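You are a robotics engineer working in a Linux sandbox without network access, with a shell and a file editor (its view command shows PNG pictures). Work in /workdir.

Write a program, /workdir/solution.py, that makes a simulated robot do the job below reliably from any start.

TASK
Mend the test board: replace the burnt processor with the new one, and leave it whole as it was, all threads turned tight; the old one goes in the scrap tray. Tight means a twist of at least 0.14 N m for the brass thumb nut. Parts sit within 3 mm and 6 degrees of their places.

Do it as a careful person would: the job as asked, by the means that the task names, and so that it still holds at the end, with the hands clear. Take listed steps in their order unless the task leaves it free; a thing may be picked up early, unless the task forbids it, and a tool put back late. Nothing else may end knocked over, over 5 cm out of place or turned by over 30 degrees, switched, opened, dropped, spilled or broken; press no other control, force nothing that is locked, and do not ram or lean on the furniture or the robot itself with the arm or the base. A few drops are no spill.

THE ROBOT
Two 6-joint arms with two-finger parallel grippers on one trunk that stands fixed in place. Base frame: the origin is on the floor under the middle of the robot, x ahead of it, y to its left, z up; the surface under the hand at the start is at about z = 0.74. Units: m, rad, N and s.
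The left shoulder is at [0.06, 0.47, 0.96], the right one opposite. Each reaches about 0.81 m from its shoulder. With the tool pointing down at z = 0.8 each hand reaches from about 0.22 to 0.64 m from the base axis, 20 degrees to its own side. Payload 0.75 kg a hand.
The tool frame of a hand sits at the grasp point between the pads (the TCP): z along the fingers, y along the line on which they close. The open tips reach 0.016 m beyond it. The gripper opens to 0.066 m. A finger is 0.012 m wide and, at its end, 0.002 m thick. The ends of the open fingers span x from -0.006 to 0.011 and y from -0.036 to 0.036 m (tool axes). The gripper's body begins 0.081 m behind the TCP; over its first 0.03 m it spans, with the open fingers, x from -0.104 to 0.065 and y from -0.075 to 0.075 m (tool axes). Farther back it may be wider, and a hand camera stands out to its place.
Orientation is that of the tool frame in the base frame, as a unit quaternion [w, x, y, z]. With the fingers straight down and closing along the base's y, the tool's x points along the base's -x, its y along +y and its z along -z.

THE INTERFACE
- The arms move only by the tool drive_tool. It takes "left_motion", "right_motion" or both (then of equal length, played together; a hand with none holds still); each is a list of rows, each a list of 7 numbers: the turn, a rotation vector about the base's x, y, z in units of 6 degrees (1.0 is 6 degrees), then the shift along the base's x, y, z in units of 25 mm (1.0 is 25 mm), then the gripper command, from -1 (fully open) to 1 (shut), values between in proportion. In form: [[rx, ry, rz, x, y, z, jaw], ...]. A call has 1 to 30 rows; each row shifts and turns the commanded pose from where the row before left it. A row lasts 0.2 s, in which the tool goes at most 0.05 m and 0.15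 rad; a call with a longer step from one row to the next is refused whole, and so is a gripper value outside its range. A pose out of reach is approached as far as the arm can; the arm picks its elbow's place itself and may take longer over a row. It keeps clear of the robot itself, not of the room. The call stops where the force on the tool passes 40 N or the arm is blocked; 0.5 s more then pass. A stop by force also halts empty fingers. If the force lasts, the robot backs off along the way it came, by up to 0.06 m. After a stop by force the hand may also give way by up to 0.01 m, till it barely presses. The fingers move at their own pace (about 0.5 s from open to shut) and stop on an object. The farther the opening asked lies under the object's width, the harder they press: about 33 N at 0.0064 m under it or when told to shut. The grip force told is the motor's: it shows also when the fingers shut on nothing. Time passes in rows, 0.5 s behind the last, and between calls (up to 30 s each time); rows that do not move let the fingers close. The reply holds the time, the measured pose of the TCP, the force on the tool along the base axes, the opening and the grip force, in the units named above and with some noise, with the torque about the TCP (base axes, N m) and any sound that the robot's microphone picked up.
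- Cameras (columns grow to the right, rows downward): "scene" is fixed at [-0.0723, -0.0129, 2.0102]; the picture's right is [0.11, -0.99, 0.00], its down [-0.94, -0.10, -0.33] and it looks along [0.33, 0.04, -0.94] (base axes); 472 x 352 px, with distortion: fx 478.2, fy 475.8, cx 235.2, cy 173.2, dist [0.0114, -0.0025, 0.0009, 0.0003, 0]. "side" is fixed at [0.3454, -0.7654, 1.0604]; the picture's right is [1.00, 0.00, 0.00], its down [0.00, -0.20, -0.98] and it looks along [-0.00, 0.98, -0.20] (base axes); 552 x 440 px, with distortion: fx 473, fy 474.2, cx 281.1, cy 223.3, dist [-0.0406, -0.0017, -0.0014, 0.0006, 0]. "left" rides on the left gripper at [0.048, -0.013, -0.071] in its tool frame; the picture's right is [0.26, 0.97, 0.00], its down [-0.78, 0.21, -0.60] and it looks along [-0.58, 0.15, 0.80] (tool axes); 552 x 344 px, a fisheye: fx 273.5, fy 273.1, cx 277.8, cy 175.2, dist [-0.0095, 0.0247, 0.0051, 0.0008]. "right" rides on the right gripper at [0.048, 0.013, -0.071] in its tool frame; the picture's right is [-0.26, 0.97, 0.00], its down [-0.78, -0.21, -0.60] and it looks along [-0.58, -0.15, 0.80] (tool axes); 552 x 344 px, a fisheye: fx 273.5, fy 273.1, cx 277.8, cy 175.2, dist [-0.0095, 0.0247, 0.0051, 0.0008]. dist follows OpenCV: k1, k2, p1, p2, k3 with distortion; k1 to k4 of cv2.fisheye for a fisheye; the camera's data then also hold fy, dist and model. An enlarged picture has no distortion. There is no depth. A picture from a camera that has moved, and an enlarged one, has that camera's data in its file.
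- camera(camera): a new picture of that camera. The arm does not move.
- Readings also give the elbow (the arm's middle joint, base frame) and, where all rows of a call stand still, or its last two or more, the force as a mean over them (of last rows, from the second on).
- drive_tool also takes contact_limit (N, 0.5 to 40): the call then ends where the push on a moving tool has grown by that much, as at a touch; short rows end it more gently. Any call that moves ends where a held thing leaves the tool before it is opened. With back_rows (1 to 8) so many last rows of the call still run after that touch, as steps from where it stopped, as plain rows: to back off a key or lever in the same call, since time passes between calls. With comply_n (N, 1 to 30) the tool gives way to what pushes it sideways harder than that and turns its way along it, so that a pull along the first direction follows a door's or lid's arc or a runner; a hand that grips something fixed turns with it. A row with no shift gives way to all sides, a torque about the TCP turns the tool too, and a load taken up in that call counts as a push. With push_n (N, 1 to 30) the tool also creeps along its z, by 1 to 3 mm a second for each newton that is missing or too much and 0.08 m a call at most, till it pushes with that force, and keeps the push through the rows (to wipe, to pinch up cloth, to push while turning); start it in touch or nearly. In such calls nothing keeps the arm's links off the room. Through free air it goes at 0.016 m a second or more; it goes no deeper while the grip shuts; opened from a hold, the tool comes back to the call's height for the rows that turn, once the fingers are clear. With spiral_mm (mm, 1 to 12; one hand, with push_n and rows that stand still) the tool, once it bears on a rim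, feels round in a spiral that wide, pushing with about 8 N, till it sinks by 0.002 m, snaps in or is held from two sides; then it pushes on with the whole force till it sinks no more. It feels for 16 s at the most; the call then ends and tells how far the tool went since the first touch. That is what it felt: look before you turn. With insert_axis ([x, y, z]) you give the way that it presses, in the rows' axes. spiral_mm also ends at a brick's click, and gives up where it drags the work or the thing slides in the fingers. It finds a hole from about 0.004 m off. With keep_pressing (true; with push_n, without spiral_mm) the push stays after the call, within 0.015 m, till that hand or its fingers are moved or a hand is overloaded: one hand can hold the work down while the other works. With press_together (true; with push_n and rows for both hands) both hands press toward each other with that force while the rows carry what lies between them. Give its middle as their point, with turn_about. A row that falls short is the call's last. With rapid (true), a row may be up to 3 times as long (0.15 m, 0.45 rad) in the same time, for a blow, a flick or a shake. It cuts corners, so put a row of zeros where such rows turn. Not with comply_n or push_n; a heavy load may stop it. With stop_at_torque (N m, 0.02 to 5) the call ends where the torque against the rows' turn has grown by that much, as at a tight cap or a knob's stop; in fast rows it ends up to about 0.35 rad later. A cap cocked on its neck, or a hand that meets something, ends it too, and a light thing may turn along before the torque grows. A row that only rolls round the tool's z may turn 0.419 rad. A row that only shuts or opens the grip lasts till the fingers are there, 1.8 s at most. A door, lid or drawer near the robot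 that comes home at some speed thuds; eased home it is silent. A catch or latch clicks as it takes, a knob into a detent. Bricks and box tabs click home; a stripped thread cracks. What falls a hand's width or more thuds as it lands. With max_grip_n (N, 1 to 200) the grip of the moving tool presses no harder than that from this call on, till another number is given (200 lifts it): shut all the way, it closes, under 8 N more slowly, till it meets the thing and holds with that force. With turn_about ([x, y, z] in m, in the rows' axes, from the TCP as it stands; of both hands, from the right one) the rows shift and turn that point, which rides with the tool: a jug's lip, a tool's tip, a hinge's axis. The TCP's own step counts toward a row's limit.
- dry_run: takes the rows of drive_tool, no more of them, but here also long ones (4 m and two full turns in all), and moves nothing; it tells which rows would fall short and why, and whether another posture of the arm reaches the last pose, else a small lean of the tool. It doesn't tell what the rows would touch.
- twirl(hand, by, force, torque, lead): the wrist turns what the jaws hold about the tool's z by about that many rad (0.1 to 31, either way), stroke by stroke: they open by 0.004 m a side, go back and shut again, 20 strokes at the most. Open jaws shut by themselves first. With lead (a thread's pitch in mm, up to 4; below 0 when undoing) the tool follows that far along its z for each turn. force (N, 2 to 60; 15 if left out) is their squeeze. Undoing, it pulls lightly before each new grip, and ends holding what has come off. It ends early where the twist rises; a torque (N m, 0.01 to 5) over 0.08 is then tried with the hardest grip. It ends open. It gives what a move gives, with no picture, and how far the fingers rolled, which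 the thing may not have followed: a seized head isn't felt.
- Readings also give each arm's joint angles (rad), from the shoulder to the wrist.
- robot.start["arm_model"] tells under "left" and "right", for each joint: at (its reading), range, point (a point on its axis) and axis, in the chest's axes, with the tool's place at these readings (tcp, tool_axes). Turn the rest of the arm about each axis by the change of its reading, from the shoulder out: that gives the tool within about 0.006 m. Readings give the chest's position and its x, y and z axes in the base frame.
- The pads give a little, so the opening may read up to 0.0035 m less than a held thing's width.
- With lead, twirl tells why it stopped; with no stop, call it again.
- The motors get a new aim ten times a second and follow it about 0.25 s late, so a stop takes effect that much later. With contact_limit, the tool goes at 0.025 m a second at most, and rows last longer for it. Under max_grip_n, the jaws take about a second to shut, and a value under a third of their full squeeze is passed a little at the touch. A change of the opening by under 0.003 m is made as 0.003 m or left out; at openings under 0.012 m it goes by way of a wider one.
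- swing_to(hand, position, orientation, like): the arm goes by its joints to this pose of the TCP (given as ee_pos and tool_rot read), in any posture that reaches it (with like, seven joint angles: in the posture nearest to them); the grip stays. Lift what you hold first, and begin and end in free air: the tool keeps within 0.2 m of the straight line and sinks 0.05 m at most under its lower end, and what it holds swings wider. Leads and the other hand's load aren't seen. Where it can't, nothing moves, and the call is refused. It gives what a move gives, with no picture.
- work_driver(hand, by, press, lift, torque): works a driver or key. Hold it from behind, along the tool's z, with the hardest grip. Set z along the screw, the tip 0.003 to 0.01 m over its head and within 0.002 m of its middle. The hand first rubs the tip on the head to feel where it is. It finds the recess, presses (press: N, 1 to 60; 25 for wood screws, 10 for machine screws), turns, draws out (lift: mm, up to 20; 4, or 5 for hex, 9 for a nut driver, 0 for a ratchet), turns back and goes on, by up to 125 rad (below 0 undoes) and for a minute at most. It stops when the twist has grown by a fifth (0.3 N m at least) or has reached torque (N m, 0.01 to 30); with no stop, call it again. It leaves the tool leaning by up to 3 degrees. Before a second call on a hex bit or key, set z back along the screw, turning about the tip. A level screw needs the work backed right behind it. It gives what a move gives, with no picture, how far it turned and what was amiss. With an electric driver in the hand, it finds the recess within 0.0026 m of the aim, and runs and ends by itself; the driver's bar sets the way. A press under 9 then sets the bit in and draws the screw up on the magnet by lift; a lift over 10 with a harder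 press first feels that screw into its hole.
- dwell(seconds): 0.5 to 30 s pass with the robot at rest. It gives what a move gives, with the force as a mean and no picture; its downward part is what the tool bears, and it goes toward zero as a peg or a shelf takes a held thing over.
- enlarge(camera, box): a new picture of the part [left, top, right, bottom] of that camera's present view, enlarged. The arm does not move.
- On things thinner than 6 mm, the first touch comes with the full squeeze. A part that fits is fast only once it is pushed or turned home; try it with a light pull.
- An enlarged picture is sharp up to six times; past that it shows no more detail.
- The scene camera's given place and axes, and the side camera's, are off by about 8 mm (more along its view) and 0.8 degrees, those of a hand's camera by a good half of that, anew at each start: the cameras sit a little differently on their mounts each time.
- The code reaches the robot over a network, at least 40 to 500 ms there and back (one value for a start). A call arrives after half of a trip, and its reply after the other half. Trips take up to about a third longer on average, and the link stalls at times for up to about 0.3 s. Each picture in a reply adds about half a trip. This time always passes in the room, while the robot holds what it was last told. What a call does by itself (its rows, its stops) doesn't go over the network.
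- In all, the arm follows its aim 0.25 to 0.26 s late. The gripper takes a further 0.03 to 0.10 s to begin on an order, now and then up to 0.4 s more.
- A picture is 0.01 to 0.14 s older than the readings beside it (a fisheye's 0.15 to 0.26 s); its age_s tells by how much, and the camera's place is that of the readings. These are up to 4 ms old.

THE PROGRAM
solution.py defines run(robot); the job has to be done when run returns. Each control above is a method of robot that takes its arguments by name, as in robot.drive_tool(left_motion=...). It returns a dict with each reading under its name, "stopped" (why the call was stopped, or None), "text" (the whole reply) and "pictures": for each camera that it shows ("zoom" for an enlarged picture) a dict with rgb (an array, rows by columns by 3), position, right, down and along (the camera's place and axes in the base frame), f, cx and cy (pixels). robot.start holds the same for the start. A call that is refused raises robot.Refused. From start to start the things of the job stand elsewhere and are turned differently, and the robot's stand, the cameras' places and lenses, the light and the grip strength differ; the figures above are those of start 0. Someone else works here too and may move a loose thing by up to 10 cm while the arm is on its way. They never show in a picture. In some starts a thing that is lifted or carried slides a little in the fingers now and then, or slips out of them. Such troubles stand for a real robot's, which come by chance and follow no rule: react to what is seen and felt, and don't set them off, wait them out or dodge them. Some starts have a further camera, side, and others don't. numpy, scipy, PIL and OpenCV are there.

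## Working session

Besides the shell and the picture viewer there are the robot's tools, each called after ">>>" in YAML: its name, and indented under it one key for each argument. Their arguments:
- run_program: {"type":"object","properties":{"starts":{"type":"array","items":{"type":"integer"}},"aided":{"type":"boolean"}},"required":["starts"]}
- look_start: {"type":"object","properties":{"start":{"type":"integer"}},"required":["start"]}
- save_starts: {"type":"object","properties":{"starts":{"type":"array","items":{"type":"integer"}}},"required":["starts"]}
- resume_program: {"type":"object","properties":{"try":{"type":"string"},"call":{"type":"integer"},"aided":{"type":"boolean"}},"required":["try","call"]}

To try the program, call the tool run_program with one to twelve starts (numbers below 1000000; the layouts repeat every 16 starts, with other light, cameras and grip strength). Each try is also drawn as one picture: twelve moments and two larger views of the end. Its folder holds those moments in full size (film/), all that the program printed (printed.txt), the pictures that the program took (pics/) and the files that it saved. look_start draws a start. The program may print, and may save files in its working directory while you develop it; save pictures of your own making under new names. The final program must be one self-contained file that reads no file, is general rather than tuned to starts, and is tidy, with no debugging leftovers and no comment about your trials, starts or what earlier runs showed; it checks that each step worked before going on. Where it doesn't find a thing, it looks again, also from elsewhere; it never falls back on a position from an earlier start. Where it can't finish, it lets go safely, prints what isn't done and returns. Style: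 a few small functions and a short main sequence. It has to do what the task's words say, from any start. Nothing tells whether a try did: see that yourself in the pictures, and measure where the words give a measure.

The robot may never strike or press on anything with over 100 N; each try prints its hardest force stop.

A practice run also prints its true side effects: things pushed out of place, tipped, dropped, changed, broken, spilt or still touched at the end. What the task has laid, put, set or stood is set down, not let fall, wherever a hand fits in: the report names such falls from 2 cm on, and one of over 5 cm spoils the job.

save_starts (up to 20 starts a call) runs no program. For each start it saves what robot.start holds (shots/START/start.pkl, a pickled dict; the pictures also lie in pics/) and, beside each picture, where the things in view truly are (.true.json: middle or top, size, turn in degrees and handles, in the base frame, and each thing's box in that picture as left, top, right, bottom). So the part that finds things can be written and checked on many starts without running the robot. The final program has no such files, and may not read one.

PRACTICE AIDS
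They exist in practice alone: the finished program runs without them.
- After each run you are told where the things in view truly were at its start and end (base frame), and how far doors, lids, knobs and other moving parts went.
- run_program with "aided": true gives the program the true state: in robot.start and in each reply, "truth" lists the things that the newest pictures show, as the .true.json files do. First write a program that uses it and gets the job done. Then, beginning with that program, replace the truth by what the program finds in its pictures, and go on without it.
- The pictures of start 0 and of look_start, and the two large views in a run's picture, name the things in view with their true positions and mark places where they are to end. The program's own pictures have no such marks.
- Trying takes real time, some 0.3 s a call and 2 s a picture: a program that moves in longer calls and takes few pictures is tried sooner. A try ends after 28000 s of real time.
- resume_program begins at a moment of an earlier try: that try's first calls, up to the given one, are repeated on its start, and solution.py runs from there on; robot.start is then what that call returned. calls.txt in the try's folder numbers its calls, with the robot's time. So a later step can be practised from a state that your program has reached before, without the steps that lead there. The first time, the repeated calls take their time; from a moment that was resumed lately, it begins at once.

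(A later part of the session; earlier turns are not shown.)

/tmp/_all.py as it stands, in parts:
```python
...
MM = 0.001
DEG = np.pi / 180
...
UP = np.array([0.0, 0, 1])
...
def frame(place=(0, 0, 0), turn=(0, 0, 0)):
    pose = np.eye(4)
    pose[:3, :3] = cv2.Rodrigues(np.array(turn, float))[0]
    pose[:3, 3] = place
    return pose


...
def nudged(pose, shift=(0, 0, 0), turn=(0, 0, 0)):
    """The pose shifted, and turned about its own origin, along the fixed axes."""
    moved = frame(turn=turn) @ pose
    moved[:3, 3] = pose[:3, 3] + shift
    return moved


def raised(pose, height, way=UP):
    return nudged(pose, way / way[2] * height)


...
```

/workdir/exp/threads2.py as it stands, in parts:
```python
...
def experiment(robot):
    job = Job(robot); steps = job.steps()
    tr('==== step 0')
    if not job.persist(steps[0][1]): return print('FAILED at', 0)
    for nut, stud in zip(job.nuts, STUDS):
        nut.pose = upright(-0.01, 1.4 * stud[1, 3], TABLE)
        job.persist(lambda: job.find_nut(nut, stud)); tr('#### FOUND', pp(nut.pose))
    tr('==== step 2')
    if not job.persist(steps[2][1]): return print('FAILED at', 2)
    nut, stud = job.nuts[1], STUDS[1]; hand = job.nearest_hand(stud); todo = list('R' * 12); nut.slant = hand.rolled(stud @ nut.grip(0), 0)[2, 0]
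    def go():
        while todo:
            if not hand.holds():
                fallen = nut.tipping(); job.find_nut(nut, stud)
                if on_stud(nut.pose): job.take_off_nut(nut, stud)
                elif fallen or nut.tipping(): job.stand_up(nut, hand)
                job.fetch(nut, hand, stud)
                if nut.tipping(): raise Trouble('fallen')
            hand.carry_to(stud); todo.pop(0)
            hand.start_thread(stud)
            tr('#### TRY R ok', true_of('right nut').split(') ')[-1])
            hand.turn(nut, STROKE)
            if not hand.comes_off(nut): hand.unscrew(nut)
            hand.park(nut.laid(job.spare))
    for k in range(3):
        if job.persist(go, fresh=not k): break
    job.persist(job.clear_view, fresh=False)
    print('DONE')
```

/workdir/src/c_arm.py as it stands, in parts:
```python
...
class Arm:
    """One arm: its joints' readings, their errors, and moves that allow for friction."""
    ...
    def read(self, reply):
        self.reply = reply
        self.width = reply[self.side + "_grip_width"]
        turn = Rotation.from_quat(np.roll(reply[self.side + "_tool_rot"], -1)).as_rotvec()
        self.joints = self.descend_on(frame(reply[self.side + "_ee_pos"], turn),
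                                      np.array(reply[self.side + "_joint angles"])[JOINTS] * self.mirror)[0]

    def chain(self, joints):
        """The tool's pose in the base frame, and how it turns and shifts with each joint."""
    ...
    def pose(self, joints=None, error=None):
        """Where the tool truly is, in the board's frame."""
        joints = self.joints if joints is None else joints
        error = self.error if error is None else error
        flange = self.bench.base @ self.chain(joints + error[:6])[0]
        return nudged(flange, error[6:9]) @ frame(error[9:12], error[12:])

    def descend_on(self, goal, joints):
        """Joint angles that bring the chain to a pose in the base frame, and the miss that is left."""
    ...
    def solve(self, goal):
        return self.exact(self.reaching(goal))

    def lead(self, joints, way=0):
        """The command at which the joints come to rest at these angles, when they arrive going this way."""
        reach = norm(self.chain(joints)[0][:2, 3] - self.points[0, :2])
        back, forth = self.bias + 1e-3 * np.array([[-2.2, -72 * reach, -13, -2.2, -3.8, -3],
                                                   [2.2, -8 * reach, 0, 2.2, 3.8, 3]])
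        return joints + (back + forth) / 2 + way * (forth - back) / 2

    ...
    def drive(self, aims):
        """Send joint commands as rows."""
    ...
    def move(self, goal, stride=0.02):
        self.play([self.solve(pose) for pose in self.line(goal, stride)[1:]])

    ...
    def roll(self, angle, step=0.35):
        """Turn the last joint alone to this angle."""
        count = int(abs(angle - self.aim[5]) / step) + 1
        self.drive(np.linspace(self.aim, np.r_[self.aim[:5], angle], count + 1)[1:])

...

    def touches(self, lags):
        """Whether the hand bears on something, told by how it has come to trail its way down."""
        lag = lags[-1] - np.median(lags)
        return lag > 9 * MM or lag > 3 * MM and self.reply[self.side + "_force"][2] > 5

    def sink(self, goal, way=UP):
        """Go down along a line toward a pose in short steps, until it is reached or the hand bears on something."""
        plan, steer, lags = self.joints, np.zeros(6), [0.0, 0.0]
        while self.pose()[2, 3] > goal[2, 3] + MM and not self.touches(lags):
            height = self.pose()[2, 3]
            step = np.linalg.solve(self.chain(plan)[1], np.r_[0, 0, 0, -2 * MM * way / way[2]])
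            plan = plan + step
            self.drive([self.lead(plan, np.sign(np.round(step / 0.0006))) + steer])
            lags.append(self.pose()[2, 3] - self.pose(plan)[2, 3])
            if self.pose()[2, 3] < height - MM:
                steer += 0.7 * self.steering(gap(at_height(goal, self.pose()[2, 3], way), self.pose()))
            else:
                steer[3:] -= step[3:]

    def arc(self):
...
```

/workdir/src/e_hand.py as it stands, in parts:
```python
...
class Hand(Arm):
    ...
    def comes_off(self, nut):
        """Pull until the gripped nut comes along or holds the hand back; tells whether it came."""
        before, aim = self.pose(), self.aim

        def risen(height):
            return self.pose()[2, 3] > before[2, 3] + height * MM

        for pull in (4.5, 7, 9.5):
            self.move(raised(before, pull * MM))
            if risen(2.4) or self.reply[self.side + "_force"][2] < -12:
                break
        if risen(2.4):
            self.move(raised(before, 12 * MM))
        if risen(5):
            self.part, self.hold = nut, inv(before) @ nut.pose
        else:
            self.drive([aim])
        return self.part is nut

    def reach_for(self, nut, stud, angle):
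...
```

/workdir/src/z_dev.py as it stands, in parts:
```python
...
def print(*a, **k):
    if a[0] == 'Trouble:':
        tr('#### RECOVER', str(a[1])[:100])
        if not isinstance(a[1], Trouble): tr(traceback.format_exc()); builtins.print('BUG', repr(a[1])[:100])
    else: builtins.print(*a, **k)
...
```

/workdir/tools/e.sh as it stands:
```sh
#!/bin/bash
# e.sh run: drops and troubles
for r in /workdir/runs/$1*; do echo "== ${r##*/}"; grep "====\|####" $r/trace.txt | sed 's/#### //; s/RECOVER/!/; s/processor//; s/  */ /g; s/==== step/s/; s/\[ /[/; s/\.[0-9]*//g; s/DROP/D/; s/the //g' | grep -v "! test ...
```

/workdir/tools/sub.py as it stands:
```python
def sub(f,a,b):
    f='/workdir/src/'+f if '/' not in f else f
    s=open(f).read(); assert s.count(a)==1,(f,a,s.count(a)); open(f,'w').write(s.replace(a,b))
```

>>> run_program:
  starts: [266,267,282,283,288,262]
  aided: true

```text
start 266: the program ran to its end; ended at 2110 s after 1640 calls; force stops 3, the hardest at 40 N; side effects: none; picture: runs/087_start266/film.png
truly, at the start (base frame, m): new processor middle [0.315, -0.034, 0.755], turned -96.0 degrees; finned aluminium block middle [0.462, 0.062, 0.78], turned -90.0 degrees; black clamp bar middle [0.462, 0.062, 0.773], turned -90.0 degrees; brass thumb nut middle [0.462, 0.122, 0.788], turned -90.0 degrees; brass thumb nut middle [0.462, 0.002, 0.788], turned -90.0 degrees; rig scrap top [0.487, -0.138, 0.744], turned -90.0 degrees; pink chip rest middle [0.315, -0.034, 0.746], turned -96.0 degrees; scrap tray middle [0.487, -0.138, 0.751], turned -90.0 degrees; black blower middle [0.317, -0.315, 0.745], turned -98.0 degrees; disk caddy middle [0.437, -0.313, 0.745], turned -87.0 degrees; pink chip rest middle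 [0.312, 0.267, 0.746], turned -90.0 degrees; copper heat pipe middle [0.547, -0.408, 0.753], turned -90.0 degrees; swab tube middle [0.365, 0.457, 0.781], turned -90.0 degrees; blue main board middle [0.377, -0.46, 0.748], turned -88.0 degrees; pink cooler rest middle [0.547, -0.41, 0.748], turned -90.0 degrees
truly, at the end (base frame, m): new processor middle [0.315, -0.034, 0.755], turned -96.0 degrees; finned aluminium block middle [0.462, 0.062, 0.78], turned -90.0 degrees; black clamp bar middle [0.462, 0.062, 0.774], turned -90.0 degrees; brass thumb nut middle [0.462, 0.122, 0.788], turned -90.0 degrees; brass thumb nut middle [0.294, 0.041, 0.75], turned -19.0 degrees; rig scrap top [0.487, -0.138, 0.744], turned -90.0 degrees; yellow dusting brush middle [0.365, 0.57, 0.785], turned -90.0 degrees; swab tube middle [0.365, 0.457, 0.781], turned -90.0 degrees; green swab lid middle [0.365, 0.513, 0.748], turned -90.0 degrees; blue main board middle [0.377, -0.46, 0.748], turned -88.0 degrees; orange spray cap middle [0.365, 0.625, 0.752], turned -90.0 degrees; black blower middle [0.317, -0.315, 0.745], turned -98.0 degrees; pink chip rest middle [0.312, 0.267, 0.746], turned -90.0 degrees; disk caddy middle [0.437, -0.313, 0.745], turned -87.0 degrees; pink cooler rest middle [0.547, -0.41, 0.748], turned -90.0 degrees; copper heat pipe middle [0.547, -0.408, 0.753], turned -90.0 degrees
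DONE

start 267: the program ran to its end; ended at 1898 s after 1632 calls; force stops 4, the hardest at 40 N; side effects: none; picture: runs/087_start267/film.png
truly, at the start (base frame, m): new processor middle [0.302, 0.016, 0.755], turned -81.0 degrees; finned aluminium block middle [0.462, 0.062, 0.78], turned -90.0 degrees; black clamp bar middle [0.462, 0.062, 0.773], turned -90.0 degrees; brass thumb nut middle [0.462, 0.122, 0.788], turned -90.0 degrees; brass thumb nut middle [0.462, 0.002, 0.788], turned -90.0 degrees; rig scrap top [0.487, -0.138, 0.744], turned -90.0 degrees; pink chip rest middle [0.312, 0.267, 0.746], turned -90.0 degrees; pink chip rest middle [0.302, 0.016, 0.746], turned -81.0 degrees; swab tube middle [0.365, 0.457, 0.781], turned -90.0 degrees; black blower middle [0.317, -0.315, 0.745], turned -98.0 degrees; scrap tray middle [0.487, -0.138, 0.751], turned -90.0 degrees; disk caddy middle [0.437, -0.313, 0.745], turned -87.0 degrees; green swab lid middle [0.365, 0.513, 0.748], turned -90.0 degrees; yellow dusting brush middle [0.365, 0.57, 0.785], turned -90.0 degrees
truly, at the end (base frame, m): new processor middle [0.302, 0.016, 0.755], turned -81.0 degrees; finned aluminium block middle [0.462, 0.062, 0.78], turned -90.0 degrees; black clamp bar middle [0.462, 0.062, 0.774], turned -90.0 degrees; brass thumb nut middle [0.462, 0.122, 0.788], turned -90.0 degrees; brass thumb nut middle [0.462, 0.002, 0.793], turned -70.0 degrees; rig scrap top [0.487, -0.138, 0.744], turned -90.0 degrees; yellow dusting brush middle [0.365, 0.57, 0.785], turned -90.0 degrees; swab tube middle [0.365, 0.457, 0.781], turned -90.0 degrees; green swab lid middle [0.365, 0.513, 0.748], turned -90.0 degrees; orange spray cap middle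 [0.365, 0.625, 0.752], turned -90.0 degrees; blue main board middle [0.377, -0.46, 0.748], turned -88.0 degrees; black blower middle [0.317, -0.315, 0.745], turned -98.0 degrees; disk caddy middle [0.437, -0.313, 0.745], turned -87.0 degrees; pink chip rest middle [0.312, 0.267, 0.746], turned -90.0 degrees; pink cooler rest middle [0.547, -0.41, 0.748], turned -90.0 degrees; copper heat pipe middle [0.547, -0.408, 0.753], turned -90.0 degrees
DONE

start 282: the program ran to its end; ended at 2278 s after 1794 calls; force stops 3, the hardest at 40 N; side effects: none; picture: runs/087_start282/film.png
truly, at the start (base frame, m): new processor middle [0.315, -0.034, 0.755], turned -96.0 degrees; finned aluminium block middle [0.462, 0.062, 0.78], turned -90.0 degrees; black clamp bar middle [0.462, 0.062, 0.773], turned -90.0 degrees; brass thumb nut middle [0.462, 0.122, 0.788], turned -90.0 degrees; brass thumb nut middle [0.462, 0.002, 0.788], turned -90.0 degrees; rig scrap top [0.487, -0.138, 0.744], turned -90.0 degrees; pink chip rest middle [0.315, -0.034, 0.746], turned -96.0 degrees; pink chip rest middle [0.312, 0.267, 0.746], turned -90.0 degrees; scrap tray middle [0.487, -0.138, 0.751], turned -90.0 degrees; black blower middle [0.317, -0.315, 0.745], turned -98.0 degrees; disk caddy middle [0.437, -0.313, 0.745], turned -87.0 degrees; swab tube middle [0.365, 0.457, 0.781], turned -90.0 degrees; test board leaflet middle [0.72, 0.113, 0.873], turned -90.0 degrees; copper heat pipe middle [0.547, -0.408, 0.753], turned -90.0 degrees; blue main board middle [0.377, -0.46, 0.748], turned -88.0 degrees
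truly, at the end (base frame, m): new processor middle [0.315, -0.034, 0.755], turned -96.0 degrees; finned aluminium block middle [0.462, 0.062, 0.78], turned -90.0 degrees; black clamp bar middle [0.462, 0.062, 0.774], turned -90.0 degrees; brass thumb nut middle [0.462, 0.122, 0.788], turned -90.0 degrees; brass thumb nut middle [0.406, -0.083, 0.75], turned 113.0 degrees; rig scrap top [0.487, -0.142, 0.744], turned -87.0 degrees; yellow dusting brush middle [0.365, 0.57, 0.785], turned -90.0 degrees; swab tube middle [0.365, 0.457, 0.781], turned -90.0 degrees; green swab lid middle [0.365, 0.513, 0.748], turned -90.0 degrees; orange spray cap middle [0.365, 0.625, 0.752], turned -90.0 degrees; blue main board middle [0.377, -0.46, 0.748], turned -88.0 degrees; blue spray bottle middle [0.365, 0.685, 0.793], turned -90.0 degrees; black blower middle [0.317, -0.315, 0.745], turned -98.0 degrees; pink chip rest middle [0.312, 0.267, 0.746], turned -90.0 degrees; disk caddy middle [0.437, -0.313, 0.745], turned -87.0 degrees; pink cooler rest middle [0.547, -0.41, 0.748], turned -90.0 degrees
DONE

start 283: the program ran to its end; ended at 1962 s after 1686 calls; force stops 3, the hardest at 40 N; side effects: none; picture: runs/087_start283/film.png
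truly, at the start (base frame, m): new processor middle [0.302, 0.016, 0.755], turned -81.0 degrees; finned aluminium block middle [0.462, 0.062, 0.78], turned -90.0 degrees; black clamp bar middle [0.462, 0.062, 0.773], turned -90.0 degrees; brass thumb nut middle [0.462, 0.122, 0.788], turned -90.0 degrees; brass thumb nut middle [0.462, 0.002, 0.788], turned -90.0 degrees; rig scrap top [0.487, -0.138, 0.744], turned -90.0 degrees; scrap tray middle [0.487, -0.138, 0.751], turned -90.0 degrees; disk caddy middle [0.437, -0.313, 0.745], turned -87.0 degrees; black blower middle [0.317, -0.315, 0.745], turned -98.0 degrees; pink chip rest middle [0.302, 0.016, 0.746], turned -81.0 degrees; test board leaflet middle [0.693, -0.077, 0.873], turned -91.0 degrees; pink chip rest middle [0.312, 0.267, 0.746], turned -90.0 degrees; copper heat pipe middle [0.547, -0.408, 0.753], turned -90.0 degrees; pink cooler rest middle [0.547, -0.41, 0.748], turned -90.0 degrees; blue main board middle [0.377, -0.46, 0.748], turned -88.0 degrees; swab tube middle [0.365, 0.457, 0.781], turned -90.0 degrees
truly, at the end (base frame, m): new processor middle [0.302, 0.016, 0.755], turned -81.0 degrees; finned aluminium block middle [0.462, 0.062, 0.78], turned -90.0 degrees; black clamp bar middle [0.462, 0.062, 0.774], turned -90.0 degrees; brass thumb nut middle [0.462, 0.122, 0.788], turned -90.0 degrees; brass thumb nut middle [0.414, -0.081, 0.75], turned -4.0 degrees; rig scrap top [0.487, -0.138, 0.744], turned -90.0 degrees; yellow dusting brush middle [0.365, 0.57, 0.785], turned -90.0 degrees; swab tube middle [0.365, 0.457, 0.781], turned -90.0 degrees; green swab lid middle [0.365, 0.513, 0.748], turned -90.0 degrees; blue main board middle [0.377, -0.46, 0.748], turned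 -88.0 degrees; black blower middle [0.317, -0.315, 0.745], turned -98.0 degrees; pink chip rest middle [0.312, 0.267, 0.746], turned -90.0 degrees; disk caddy middle [0.437, -0.313, 0.745], turned -87.0 degrees; pink cooler rest middle [0.547, -0.41, 0.748], turned -90.0 degrees; copper heat pipe middle [0.547, -0.408, 0.753], turned -90.0 degrees; white cleaning caddy middle [0.55, 0.59, 0.754], turned -90.0 degrees
DONE

start 288: the program ran to its end; ended at 1654 s after 1261 calls; force stops 0; side effects: none; picture: runs/087_start288/film.png
truly, at the start (base frame, m): new processor middle [0.267, 0.008, 0.755], turned -86.0 degrees; finned aluminium block middle [0.412, 0.112, 0.78], turned -90.0 degrees; black clamp bar middle [0.412, 0.112, 0.773], turned -90.0 degrees; brass thumb nut middle [0.412, 0.172, 0.788], turned -90.0 degrees; brass thumb nut middle [0.412, 0.052, 0.788], turned -90.0 degrees; rig scrap top [0.437, -0.088, 0.744], turned -90.0 degrees; scrap tray middle [0.437, -0.088, 0.751], turned -90.0 degrees; disk caddy middle [0.387, -0.263, 0.745], turned -87.0 degrees; pink chip rest middle [0.267, 0.008, 0.746], turned -86.0 degrees; black blower middle [0.267, -0.265, 0.745], turned -98.0 degrees; copper heat pipe middle [0.497, -0.358, 0.753], turned -90.0 degrees; pink cooler rest middle [0.497, -0.36, 0.748], turned -90.0 degrees; pink chip rest middle [0.262, 0.317, 0.746], turned -90.0 degrees; test board leaflet middle [0.689, 0.059, 0.873], turned -72.0 degrees; blue main board middle [0.327, -0.41, 0.748], turned -88.0 degrees; left lid hinge middle [0.597, -0.395, 0.766], turned -95.0 degrees
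truly, at the end (base frame, m): new processor middle [0.267, 0.008, 0.755], turned -86.0 degrees; finned aluminium block middle [0.412, 0.112, 0.78], turned -90.0 degrees; black clamp bar middle [0.412, 0.112, 0.774], turned -90.0 degrees; brass thumb nut middle [0.412, 0.172, 0.788], turned -90.0 degrees; brass thumb nut middle [0.356, -0.035, 0.75], turned -107.0 degrees; rig scrap top [0.437, -0.088, 0.744], turned -90.0 degrees; swab tube middle [0.315, 0.507, 0.781], turned -90.0 degrees; yellow dusting brush middle [0.315, 0.62, 0.785], turned -90.0 degrees; blue main board middle [0.327, -0.41, 0.748], turned -88.0 degrees; blue spray bottle middle [0.315, 0.735, 0.793], turned -90.0 degrees; pink chip rest middle [0.262, 0.317, 0.746], turned -90.0 degrees; pink cooler rest middle [0.497, -0.36, 0.748], turned -90.0 degrees; black blower middle [0.267, -0.265, 0.745], turned -98.0 degrees; disk caddy middle [0.387, -0.263, 0.745], turned -87.0 degrees; copper heat pipe middle [0.497, -0.358, 0.753], turned -90.0 degrees; white cleaning caddy middle [0.5, 0.64, 0.754], turned -90.0 degrees
DONE

start 262: the program ran to its end; ended at 1670 s after 1342 calls; force stops 0; side effects: none; picture: runs/087_start262/film.png
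truly, at the start (base frame, m): new processor middle [0.311, -0.234, 0.755], turned -104.0 degrees; finned aluminium block middle [0.462, -0.038, 0.78], turned -90.0 degrees; black clamp bar middle [0.462, -0.038, 0.773], turned -90.0 degrees; brass thumb nut middle [0.462, 0.022, 0.788], turned -90.0 degrees; brass thumb nut middle [0.462, -0.098, 0.788], turned -90.0 degrees; rig scrap top [0.457, -0.213, 0.744], turned -103.0 degrees; pink chip rest middle [0.312, 0.167, 0.746], turned -90.0 degrees; pink chip rest middle [0.311, -0.234, 0.746], turned -104.0 degrees; scrap tray middle [0.457, -0.213, 0.751], turned -103.0 degrees; black blower middle [0.317, -0.415, 0.745], turned -98.0 degrees; disk caddy middle [0.437, -0.413, 0.745], turned -87.0 degrees; copper heat pipe middle [0.547, -0.508, 0.753], turned -90.0 degrees; swab tube middle [0.365, 0.357, 0.781], turned -90.0 degrees; blue main board middle [0.377, -0.56, 0.748], turned -88.0 degrees; pink cooler rest middle [0.547, -0.51, 0.748], turned -90.0 degrees; test board leaflet middle [0.742, -0.147, 0.873], turned -92.0 degrees
truly, at the end (base frame, m): new processor middle [0.311, -0.234, 0.755], turned -104.0 degrees; finned aluminium block middle [0.462, -0.038, 0.78], turned -90.0 degrees; black clamp bar middle [0.462, -0.038, 0.774], turned -90.0 degrees; brass thumb nut middle [0.462, 0.022, 0.788], turned -90.0 degrees; brass thumb nut middle [0.414, -0.175, 0.75], turned 8.0 degrees; rig scrap top [0.473, -0.226, 0.744], turned -101.0 degrees; yellow dusting brush middle [0.365, 0.47, 0.785], turned -90.0 degrees; blue spray bottle middle [0.365, 0.585, 0.793], turned -90.0 degrees; orange spray cap middle [0.365, 0.525, 0.752], turned -90.0 degrees; blue main board middle [0.377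, -0.56, 0.748], turned -88.0 degrees; swab tube middle [0.365, 0.357, 0.781], turned -90.0 degrees; black blower middle [0.317, -0.415, 0.745], turned -98.0 degrees; green swab lid middle [0.365, 0.413, 0.748], turned -90.0 degrees; disk caddy middle [0.437, -0.413, 0.745], turned -87.0 degrees; copper heat pipe middle [0.547, -0.508, 0.753], turned -90.0 degrees; pink cooler rest middle [0.547, -0.51, 0.748], turned -90.0 degrees
DONE
```

```bash
cd /workdir; bash tools/e.sh 087 90 | grep -v "TRY . ok" | cut -c1-110; grep -c "TRY R ok" runs/087*/trace.txt; for r in runs/087*; do grep -B4 "force on the tool passed" $r/trace.txt | grep -B3 '!! \[' | grep -v "xx\|RECOVER\|^--" | cut -c1-120 | grep -B1 '!!' | grep -v '!!\|^--'; done
```

```text
== 087_start262

s0 46 FOUND [0 60 38] y0 t0
s0 77 FOUND [0 -60 38] y0 t0
== 087_start266

s0 44 FOUND [0 60 38] y0 t0
s0 56 FOUND [0 -60 38 ] y0 t0
s2 653 ! stopped in row 1 (left hand): force on tool passed its limit at 40 N (readings are 
s2 889 ! stopped in row 1 (left hand): force on tool passed its limit at 40 N (readings are 
s21133 ! stopped in row 1 (left hand): force on tool passed its limit at 40 N (readings are 
s21307 ! something is in way at right nut
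== 087_start267

s0 47 FOUND [0 59 37] y-0 t0
s0 78 FOUND [-0 -60 38] y-0 t0
s2 208 ! stopped in row 1 (right hand): force on tool passed its limit at 40 N (readings are
s2 714 ! stopped in row 1 (right hand): force on tool passed its limit at 40 N (readings are
s2 965 ! stopped in row 1 (right hand): force on tool passed its limit at 40 N (readings are
s21323 ! something is in way at right nut
s21623 ! stopped in row 1 (right hand): force on tool passed its limit at 40 N (readings are
== 087_start282

s0 44 FOUND [-0 60 38] y0 t0
s0 75 FOUND [0 -60 38] y-0 t0
s2 297 ! stopped in row 1 (right hand): force on tool passed its limit at 40 N (readings are
s2 755 ! right nut is not as it should be
s21074 ! stopped in row 1 (right hand): force on tool passed its limit at 40 N (readings are
s21314 ! stopped in row 12 (right hand): force on tool passed its limit at 40 N (readings ar
== 087_start283

s0 47 FOUND [0 60 38] y0 t0
s0 78 FOUND [-0 -60 38] y-0 t0
s2 231 ! something is in way at right nut
s2 274 ! right nut is not as it should be
s2 829 ! stopped in row 1 (right hand): force on tool passed its limit at 40 N (readings are+
s21231 ! stopped in row 1 (right hand): force on tool passed its limit at 40 N (readings are
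== 087_start288

s0 44 FOUND [0 60 38] y1 t0
s0 56 FOUND [0 -60 38] y0 t0
runs/087_start262/trace.txt:12
runs/087_start266/trace.txt:9
runs/087_start267/trace.txt:9
runs/087_start282/trace.txt:9
runs/087_start283/trace.txt:9
runs/087_start288/trace.txt:12
 650 roll: q-2.89 lag 11 T0.04 z64.1 w20.4
 885 roll: q-2.90 lag 4 T0.02 z65.5 w20.4
1130 roll: q-2.89 lag 5 T0.03 z63.8 w20.1
 205 roll: q2.89 lag -6 T-0.05 z66.3 w20.2
 711 roll: q-2.89 lag 8 T0.07 z62.6 w20.2
 962 roll: q-2.90 lag 5 T0.05 z64.4 w20.4
1620 roll: q-2.89 lag 7 T0.0 z64.2 w20.4
 295 roll: q-2.89 lag 11 T0.07 z64.8 w20.2
1070 roll: q-2.89 lag 7 T0.03 z65.0 w20.4
1312 press: -0.4 r [ -4.9 -66.   67.8] y48.6 t167.4 F[-11.3 -12.5   8.7] w19.3 g33.0 off [-0.7 -1.2 -0.4]
 825 roll: q-2.89 lag 8 T-0.02 z64.1 w20.3
 985 roll: q-2.89 lag 12 T0.05 z63.4 w20.3
1228 roll: q-2.89 lag 11 T0.06 z63.2 w20.3
```

```bash
cd /workdir && grep "scrap tray" runs/087_start262/trace.txt | awk '{print $1,$(NF-2),$(NF-1)}' | uniq -f1 | head; for s in 266:1307 267:1323 283:231 283:274 282:755 282:1314; do r=${s%:*}; n=${s#*:}; echo "== $s"; awk -v n=$n '$1>=n-28 && $1<=n' runs/087_start$r/trace.txt | grep -v "xx\|RECOVER" | tail -5 | cut -c1-200; done
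```

```text
14 T:(-5,-175,0 y-13
610 T:(-4,-175,0 y-12
702 T:(-3,-176,0 y-12
875 T:(-2,-177,0 y-12
961 T:(1,-179,0 y-11
1057 T:(2,-180,0 y-11
1151 T:(5,-184,0 y-11
1249 T:(7,-185,0 y-11
== 266:1307
1301 check_hold: [ 4.7  1.3 22.9] tilt [17.5 -3.6]
1302    !! [drive_tool] None left hand out of reach, approached as far as the arm can=row 4 (row 4: the arm would meet the robot's body; short by 0.004 m and 0.017 rad)
1303 fit: right nut [-202.2  -62.9   11.6] y0.3 t1.6 d[-0.1  0.1  0. ] m0.83 of 15 T:(0,60,38 y0 t0) (-203,-61,10 y36 t21)
1303 check_hold: [ 4.6  1.3 22.9] tilt [17.9 -3.7]
1307 sink: -0.8,1.9,17.2 -1.3,2.2,16.6 -1.5,2.0,16.1 -1.3,1.8,16.1 F8.0
== 267:1323
1317 fit: right nut [ -55.7 -149.3   33.4] y0.9 t14.1 d[ 0.6 -1.4  6.5] m0.82 of 15 T:(0,60,38 y0 t0) (-57,-147,22 y146 t17)
1317 check_hold: [-1.6  2.  11.6] tilt [22.  -1.1]
1319 fit: right nut [ -56.  -147.8   13.4] y-0.1 t2.2 d[-0.5 -0.3 -0. ] m0.84 of 15 T:(0,60,38 y0 t0) (-57,-146,0 y147 t31)
1319 check_hold: [-2.1  1.9 11.4] tilt [23.7 -0.6]
1323 sink: 0.4,0.1,12.3 1.4,1.6,11.6 1.5,1.6,11.6 1.8,2.1,11.7 F9.7
== 283:231
 226 fit: right nut [ -62.9 -152.6   29. ] y-0.0 t5.1 d[-1.2 -1.1  0.1] m0.91 of 1 T:(0,60,38 y0 t0) (-62,-149,18 y148 t27)
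 226 check_hold: [-3.2  1.9 14.4] tilt [24.7 -0.1]
 228 fit: right nut [ -60.2 -151.6    8.3] y-0.1 t2.8 d[-0.7 -0.6 -0.1] m0.95 of 1 T:(0,60,38 y0 t0) (-59,-148,-4 y149 t32)
 228 check_hold: [-4.1  1.9 14.1] tilt [26.9  0. ]
 231 sink: 0.1,-0.7,13.2 0.5,-0.4,13.2 0.6,-0.3,13.2 F11.5
== 283:274
 260 turning_place: right [-106. -129.    0.] y135.0 t0.0
 261 find: scrap tray [  25.2 -200.2    0. ] y-90.0 t0.0 T:(25,-200,0 y0 t0)
 262 find: right nut [ -61.1 -146.4   10.8] y-149.9 t90.0 T:(0,60,38 y0 t0) (-70,-151,-4 y211 t90)
 268 fit: right nut [ -62.2 -145.9   16.1] y-149.0 t91.7 d[-2.8 -1.6  5.3] m0.70 of 5 T:(0,60,38 y0 t0) (-70,-151,-4 y211 t90)
 274 fit: FAIL right nut [ -62.2 -145.9   16.1] y-149.0 t91.7 d[-0.  0.  0.] m0.00 of 1 T:(0,60,38 y0 t0) (-85,-224,-2 y222 t90)
== 282:755
 744 comes_off: False r [  0.9 -59.   64.1] y-117.5 t171.8 F[0.4 0.1 3.7] w20.4 g32.8
 744 #### TRY R ok (0,-60,42 y10 t0)
 746 roll: q2.89 lag -9 T-0.04 z63.6 w20.2
 748 comes_off: False r [ -1.2 -63.   63.5] y-145.2 t172.7 F[ -8.8 -10.8   5.9] w20.2 g32.4
 755 fit: FAIL right nut [ -0.  -60.   41.5] y0.0 t0.1 d[-0.  -0.  -2.4] m0.09 of 1 T:(0,60,38 y0 t0) (-7,-128,0 y62 t180)
== 282:1314
1297 roll: q0.00 lag 1 T0.02 z81.6 w20.4
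1302 fit: right nut [ -0.3 -60.6  44.1] y4.0 t6.1 d[ 1.1  1.  -0.4] m0.91 of 1 T:(0,60,38 y0 t0) (0,-59,42 y-39 t6)
1302 check_hold: [-0.4 -0.1 25. ] tilt [-13.6   0.2]
1312 press: -0.4 r [ -4.9 -66.   67.8] y48.6 t167.4 F[-11.3 -12.5   8.7] w19.3 g33.0 off [-0.7 -1.2 -0.4]
1313    !! [drive_tool] stopped in row 12 (right hand): the force on the tool passed its limit at 40 N (the readin
```

```bash
cd /workdir && awk '$1>=205 && $1<=231' runs/087_start283/trace.txt | cut -c1-170; echo; awk '$1>=1296 && $1<=1320' runs/087_start267/trace.txt | cut -c1-170; echo; awk '$1>=1280 && $1<=1303' runs/087_start266/trace.txt | cut -c1-170
```

```text
 209 fit: right nut [  0.  -60.1  43.2] y0.0 t0.3 d[ 0.  -0.1 -0.1] m0.76 of 1 T:(0,60,38 y0 t0) (0,-60,42 y179 t0)
 213 close_on: r [ -1.3 -62.   65. ] y-111.7 t170.1 F[2.3 4.1 0.7] w20.3 g33.0
 213 regrip: z43.26
 215 roll: q2.89 lag -11 T-0.08 z64.6 w20.3
 217 comes_off: True r [ -4.  -63.2  77.6] y-139.2 t170.7 F[ 7.9  9.3 -5.9] w20.3 g33.6
 219 fit: right nut [ -2.2 -63.5  64.6] y1.0 t11.3 d[-2.5 -3.7  5.3] m0.81 of 15 T:(0,60,38 y0 t0) (-2,-61,55 y147 t16)
 219 check_hold: [-1.7  1.9 15. ] tilt [20.1 -0.4]
 226 fit: right nut [ -62.9 -152.6   29. ] y-0.0 t5.1 d[-1.2 -1.1  0.1] m0.91 of 1 T:(0,60,38 y0 t0) (-62,-149,18 y148 t27)
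 226 check_hold: [-3.2  1.9 14.4] tilt [24.7 -0.1]
 228 fit: right nut [ -60.2 -151.6    8.3] y-0.1 t2.8 d[-0.7 -0.6 -0.1] m0.95 of 1 T:(0,60,38 y0 t0) (-59,-148,-4 y149 t32)
 228 check_hold: [-4.1  1.9 14.1] tilt [26.9  0. ]
 231 sink: 0.1,-0.7,13.2 0.5,-0.4,13.2 0.6,-0.3,13.2 F11.5
 231    xx lower: something is in the way at the right nut
 231 #### RECOVER something is in the way at the right nut

1300 press: -0.6 r [ -1.1 -62.   66.3] y55.0 t170.8 F[-14.4 -17.6   7. ] w20.0 g33.0 off [ 0.3 -0.1 -0.6]
1301 roll: q-2.89 lag 12 T0.02 z64.0 w20.2
1304 comes_off: False r [ -0.5 -61.   64.1] y-111.6 t170.8 F[-3.8 -5.6  1.2] w20.2 g32.9
1304 #### TRY R ok (0,-60,42 y170 t0)
1306 roll: q2.89 lag -9 T-0.03 z63.3 w20.0
1308 comes_off: True r [ -2.7 -62.8  74.9] y-139.7 t171.2 F[ 6.4  7.5 -6.4] w20.0 g33.1
1310 fit: right nut [ -1.8 -61.7  59.9] y-0.1 t0.9 d[-2.4 -2.   1. ] m0.69 of 15 T:(0,60,38 y0 t0) (-2,-61,55 y146 t17)
1310 check_hold: [-2.1  0.8 18.2] tilt [ 8.2 -1.7]
1317 fit: right nut [ -55.7 -149.3   33.4] y0.9 t14.1 d[ 0.6 -1.4  6.5] m0.82 of 15 T:(0,60,38 y0 t0) (-57,-147,22 y146 t17)
1317 check_hold: [-1.6  2.  11.6] tilt [22.  -1.1]
1319 fit: right nut [ -56.  -147.8   13.4] y-0.1 t2.2 d[-0.5 -0.3 -0. ] m0.84 of 15 T:(0,60,38 y0 t0) (-57,-146,0 y147 t31)
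1319 check_hold: [-2.1  1.9 11.4] tilt [23.7 -0.6]

1280 press: -1.1 l [ -0.5 -59.4  67. ] y-44.7 t172.1 F[-11.3  13.7   7. ] w20.5 g32.7 off [ 0.4  0.1 -1.1]
1281 roll: q-2.90 lag 5 T0.02 z64.8 w20.5
1284 comes_off: False l [ -1.3 -59.7  65.1] y148.8 t173.2 F[-1.4  1.3  6.2] w20.5 g33.0
1284 #### TRY R ok (0,-60,42 y56 t0)
1286 roll: q2.89 lag -8 T-0.07 z63.3 w20.5
1289 comes_off: True l [ -3.  -57.8  72.4] y120.7 t173.7 F[ 4.5 -6.4 -6.7] w20.6 g33.1
1291 fit: right nut [  0.2 -64.3  53.7] y0.1 t7.5 d[ 1.8 -5.2 -3.3] m0.79 of 15 T:(0,60,38 y0 t0) (1,-63,52 y36 t32)
1291 check_hold: [ 5.7  1.5 23.3] tilt [13.1 -3.1]
1301 fit: right nut [-204.   -63.2   28. ] y-0.2 t4.6 d[-0.4  1.   0.2] m0.85 of 15 T:(0,60,38 y0 t0) (-204,-61,27 y36 t25)
1301 check_hold: [ 4.7  1.3 22.9] tilt [17.5 -3.6]
1302    !! [drive_tool] None left hand out of reach, approached as far as the arm can=row 4 (row 4: the arm would meet the robot's body; short by 0.004 m and 0.017 rad)
1303 fit: right nut [-202.2  -62.9   11.6] y0.3 t1.6 d[-0.1  0.1  0. ] m0.83 of 15 T:(0,60,38 y0 t0) (-203,-61,10 y36 t21)
1303 check_hold: [ 4.6  1.3 22.9] tilt [17.9 -3.7]
```

```bash
cd /workdir && for r in runs/08[3567]_start{266,267,282,283,411,410,288,412,262}; do [ -d $r ] && echo "${r#runs/}: $(grep -A3 'comes_off: True' $r/trace.txt | awk '/comes_off: True/{h=$0; sub(/.* t/,"",h); h=180-h; w=1} /fit: (right|left) nut/{if(w){t=$NF; gsub(/[t)]/,"",t); printf "%s/%.0f ", t, h; w=0}}')"; done
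```

```text
085_start266: 6/7 6/7 7/8 1/6 9/6 5/7 14/7 11/7 3/7 8/6 2/6 
086_start266: 8/7 7/7 3/6 1/7 7/6 9/8 16/7 7/7 13/6 6/6 14/6 4/7 7/6 2/6 8/7 7/7 14/7 
087_start266: 16/8 8/7 4/7 10/7 4/7 4/8 6/7 8/8 6/7 6/6 32/6 5/7 7/7 
083_start267: 0/1 7/9 
085_start267: 20/9 15/9 8/9 5/9 0/9 6/9 1/9 0/8 12/9 7/9 1/9 
086_start267: 7/9 18/8 2/9 7/9 4/9 8/10 8/9 4/9 9/9 8/10 8/9 2/8 16/9 6/9 6/9 
087_start267: 15/9 8/8 1/9 5/9 14/8 19/10 7/8 16/9 4/8 21/8 17/9 7/9 
085_start282: 7/8 54/8 2/8 8/8 
086_start282: 8/8 16/8 6/7 3/7 8/8 4/7 8/7 6/7 6/8 8/8 
087_start282: 15/9 8/7 7/7 6/7 8/8 6/7 1/7 9/8 18/8 4/7 2/7 5/7 
087_start283: 16/9 6/10 8/9 6/9 3/10 7/9 7/10 8/9 6/10 5/10 5/9 2/9 7/9 
083_start411: 0/2 6/7 
085_start411: 8/7 6/7 12/7 3/7 5/7 6/7 6/6 7/8 5/7 1/7 1/7 5/7 1/7 3/7 0/7 15/10 
086_start411: 15/7 8/7 5/7 12/7 2/7 6/7 6/7 8/8 33/7 7/7 4/7 2/7 9/7 6/8 
083_start288: 0/0 2/2 
085_start288: 1/1 0/0 2/2 0/1 1/1 2/1 0/1 0/1 3/3 0/2 4/3 1/2 0/1 1/0 0/0 0/0 1/0 0/0 2/1 1/1 0/1 4/3 5/3 0/1 2/1 2/2 0/1 1/0 
086_start288: 0/0 1/1 3/3 1/1 1/2 1/2 5/4 1/2 2/1 2/2 1/0 3/3 2/3 1/1 2/2 2/1 2/3 
087_start288: 2/0 1/1 2/2 3/4 2/2 3/3 3/3 3/3 2/2 3/2 2/2 2/2 2/2 
083_start412: 0/1 3/2 
085_start412: 3/2 0/0 3/2 0/1 2/2 2/1 1/3 1/1 3/2 1/1 1/0 1/1 1/1 1/1 1/1 0/1 2/1 0/2 5/3 1/1 0/1 1/1 2/2 1/2 5/4 1/1 3/2 0/1 
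086_start412: 1/0 2/2 2/2 1/0 3/3 2/1 2/3 1/1 2/2 3/4 1/1 2/2 2/1 3/3 1/1 3/2 1/0 2/3 
087_start262: 2/2 3/3 3/2 3/3 2/2 3/2 1/1 2/2 2/2 3/2 2/2 2/2 1/1 
```

```bash
cd /workdir && cat > /tmp/tq.py <<'E'
import sys
exec(open('/workdir/tools/devlib.py').read())
class Rb: pass
def go(run,a,b,side):
    rb=Rb(); rb.start=pickle.load(open('/workdir/shots/0/start.pkl','rb'))
    L={n:(name,kw,r) for n,name,kw,r in pickle.load(open(f'/workdir/runs/{run}/log.pkl','rb'))}
    B=Rb(); B.base=np.eye(4); arm=Arm(rb,side,B); aim=None
    for n in range(1,b+1):
        if n not in L: continue
        name,kw,r=L[n]
        if name=='swing_to' and kw['hand']==side:
            aim=frame(kw['position'],Rotation.from_quat(np.roll(kw['orientation'],-1)).as_rotvec())
        if name=='drive_tool' and side+'_motion' in kw and aim is not None:
            for row in kw[side+'_motion']: aim=nudged(aim,np.array(row[3:6])*.025,np.array(row[:3])*6*DEG)
        if n>=a and side+'_force' in r:
            arm.read(r); q=arm.joints; qa=arm.descend_on(aim,q)[0]; J=arm.chain(q)[1]
            tau=J.T@np.r_[r[side+'_torque'],r[side+'_force']]
            print(n,name[:5],'q',(q[1:5]*1000).round(1),'aim-q',((qa-q)[1:5]*1000).round(1),'tau',tau[1:5].round(2),'F',r[side+'_force'],'z',r[side+'_ee_pos'][2])
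    print('rise/mm',np.linalg.solve(J,np.r_[0,0,0,0,0,1]).round(2))
go(sys.argv[1],int(sys.argv[2]),int(sys.argv[3]),sys.argv[4])
E
python3 /tmp/tq.py 087_start267 1297 1309 right; grep -m3 -B1 "comes_off" runs/087_start288/trace.txt | cut -c1-100; n=$(grep -m1 "comes_off: False" runs/087_start288/trace.txt | awk '{print $1}'); python3 /tmp/tq.py 087_start288 $((n-3)) $n left;  python3 /tmp/tq.py 087_start267 711 713 right
```

```text
1297 drive q [1085.6  633.9   16.9 1285.5] aim-q [-10.2  -6.6   1.   -3.8] tau [1.64 3.68 0.16 3.45] F [-10.7, -13.7, 1.8] z 0.805
1298 drive q [1083.5  638.5   17.8 1281.2] aim-q [ -4.9 -11.2  -0.6   0.5] tau [-7.8  -6.21  0.06 -2.69] F [9.2, 10.9, 9.7] z 0.8049
1299 drive q [1083.7  638.6   17.9 1280.9] aim-q [ -1.8 -11.3  -0.6   0.7] tau [-7.72 -5.96 -0.   -2.44] F [8.2, 10.1, 9.9] z 0.8048
1300 drive q [1087.3  630.8   16.9 1286.9] aim-q [-2.2 -3.5  0.3 -5.2] tau [-1.15  2.88  0.18  3.95] F [-14.4, -17.6, 7.0] z 0.8049
1301 drive q [1092.9  627.7   18.5 1277.1] aim-q [-7.5 -1.2 -1.3  4.9] tau [-3.16 -3.15  0.27 -1.85] F [7.0, 7.1, 2.9] z 0.8027
1302 drive q [1078.7  657.2   17.3 1252.9] aim-q [-49.1  -6.5   1.1   7.3] tau [ 2.52 -2.97 -0.05 -4.83] F [17.0, 20.2, -10.7] z 0.8026
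1303 drive q [1078.2  658.1   17.3 1252.4] aim-q [-53.1 -19.8   3.3  18.2] tau [ 2.85 -4.4  -0.29 -6.57] F [23.6, 28.3, -13.5] z 0.8026
1304 drive q [1080.6  652.9   15.  1256.7] aim-q [  4.9 -26.4   2.3  25.3] tau [0.38 1.33 0.07 1.36] F [-3.8, -5.6, 1.2] z 0.8027
1305 drive q [1094.8  626.1   13.  1288.9] aim-q [-9.5  0.7  4.2 -7. ] tau [-3.14 -0.14 -0.24  1.58] F [-7.5, -6.9, 7.3] z 0.8017
1306 drive q [1094.7  625.2   15.8 1291.3] aim-q [-9.3  1.3  1.4 -9.3] tau [-0.34  3.03 -0.1   3.74] F [-13.3, -15.9, 5.5] z 0.802
1307 drive q [1073.3  654.1   16.4 1274.9] aim-q [-43.5  -2.3  -0.8  -3.3] tau [-1.82 -5.22  0.08 -4.95] F [17.2, 20.6, -3.3] z 0.8063
1308 drive q [1060.2  655.8   14.1 1282.4] aim-q [-42.9 -17.2  -0.6   6.8] tau [ 2.25 -0.55  0.01 -2.02] F [6.4, 7.5, -6.4] z 0.8136
1309 drive q [1057.2  651.    16.6 1286.8] aim-q [-43.9 -11.4  -2.5   5.2] tau [ 1.87 -0.51  0.08 -1.77] F [5.5, 6.4, -5.4] z 0.8169
rise/mm [ 0.   -1.02 -1.35 -0.01  2.37  0.04]
 104 roll: q2.90 lag -5 T-0.02 z61.6 w20.6
 106 comes_off: False l [ -0.7 -60.3  61.7] y120.3 t179.5 F[-2.7  4.6 -3.2] w20.6 g31.6
--
 115 roll: q2.89 lag -9 T-0.06 z61.9 w20.6
 117 comes_off: False l [ -0.6 -60.2  61.8] y120.4 t179.6 F[ 10.6 -11.2   2.9] w20.6 g31.9
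--
 126 roll: q2.89 lag -11 T-0.01 z62.6 w20.4
 128 comes_off: False l [ -0.5 -60.4  62.6] y120.1 t179.8 F[ 4.  -3.9  2.1] w20.4 g32.1
103 drive q [ 890.1 1021.3   14.4 1275.5] aim-q [-18.   -3.    0.8  -5.3] tau [-1.98 -2.83 -0.14 -1.52] F [6.2, -6.3, 1.5] z 0.8028
104 drive q [ 888.4 1024.1   12.8 1272.7] aim-q [-16.5  -5.5   2.4  -2.6] tau [-2.07 -2.48  0.02 -1.15] F [4.7, -5.2, 2.2] z 0.8029
105 drive q [ 889.5 1022.1   13.4 1275.6] aim-q [-46.9 -13.8  -0.6  10.5] tau [10.57  5.75  0.    0.01] F [-1.8, 2.2, -19.3] z 0.8029
106 drive q [ 889.6 1021.5   13.4 1276.1] aim-q [-17.7  -2.8   1.8  -5.9] tau [ 2.96  2.85 -0.03  1.42] F [-2.7, 4.6, -3.2] z 0.803
rise/mm [-0.   -1.49 -0.63 -0.01  2.12  0.03]
711 drive q [1088.   642.5   28.8 1270.3] aim-q [-6.7 -3.9 -1.7 -8. ] tau [-0.33  2.77  0.11  3.35] F [-12.4, -14.3, 5.0] z 0.8012
712 drive q [1085.7  647.1   27.  1267.5] aim-q [-54.2   4.6   1.8  -2.5] tau [ 1.43 -3.89 -0.11 -5.53] F [17.3, 21.3, -10.0] z 0.8012
713 drive q [1083.4  651.4   27.7 1263.5] aim-q [-55.6  -0.8   3.3  13.3] tau [ 0.72  0.36 -0.03  0.19] F [0.9, 1.0, -0.8] z 0.8013
rise/mm [ 0.   -1.21 -0.96 -0.02  2.18  0.06]
```

```bash
cd /workdir && python3 - <<'E'
exec(open('/workdir/tools/sub.py').read())
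sub('c_arm.py','''    def touches(self, lags):
''','''    def shifted(self, joints, shift):
        """The joints' angles after a short shift of the tool, and the command that leads there."""
        step = np.linalg.solve(self.chain(joints)[1], np.r_[0, 0, 0, shift])
        return joints + step, self.lead(joints + step, np.sign(np.round(step / 0.0006)))

    def touches(self, lags):
''')
sub('c_arm.py','''            height = self.pose()[2, 3]
            step = np.linalg.solve(self.chain(plan)[1], np.r_[0, 0, 0, -2 * MM * way / way[2]])
            plan = plan + step
            self.drive([self.lead(plan, np.sign(np.round(step / 0.0006))) + steer])
''','''            height, last = self.pose()[2, 3], plan
            plan, aim = self.shifted(plan, -2 * MM * way / way[2])
            self.drive([aim + steer])
''')
sub('c_arm.py','''                steer[3:] -= step[3:]
''','''                steer[3:] -= (plan - last)[3:]
''')
sub('e_hand.py','''        before, aim = self.pose(), self.aim

        def risen(height):
            return self.pose()[2, 3] > before[2, 3] + height * MM

        for pull in (4.5, 7, 9.5):
            self.move(raised(before, pull * MM))
            if risen(2.4) or self.reply[self.side + "_force"][2] < -12:
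                break
        if risen(2.4):
            self.move(raised(before, 12 * MM))
        if risen(5):
            self.part, self.hold = nut, inv(before) @ nut.pose
        else:
            self.drive([aim])
        return self.part is nut
''','''        before, joints, aim = self.pose(), self.joints, self.aim
        for pull in (4.5, 7, 9.5, 12):
            self.drive([self.shifted(joints, pull * MM * UP)[1]])
            if self.pose()[2, 3] > before[2, 3] + 5 * MM:
                self.part, self.hold = nut, inv(before) @ nut.pose
                return True
            if self.reply[self.side + "_force"][2] < -12:
                break
        self.drive([aim])
        return False
''')
E
sed -i "s/list('R' \* 12)/list('R' * 9)/" exp/threads2.py; sed -i '/^    for nut, stud in zip(job.nuts, STUDS):/,+2d' exp/threads2.py; bash tools/build.sh exp/threads2.py
```

```text
(no output)
```

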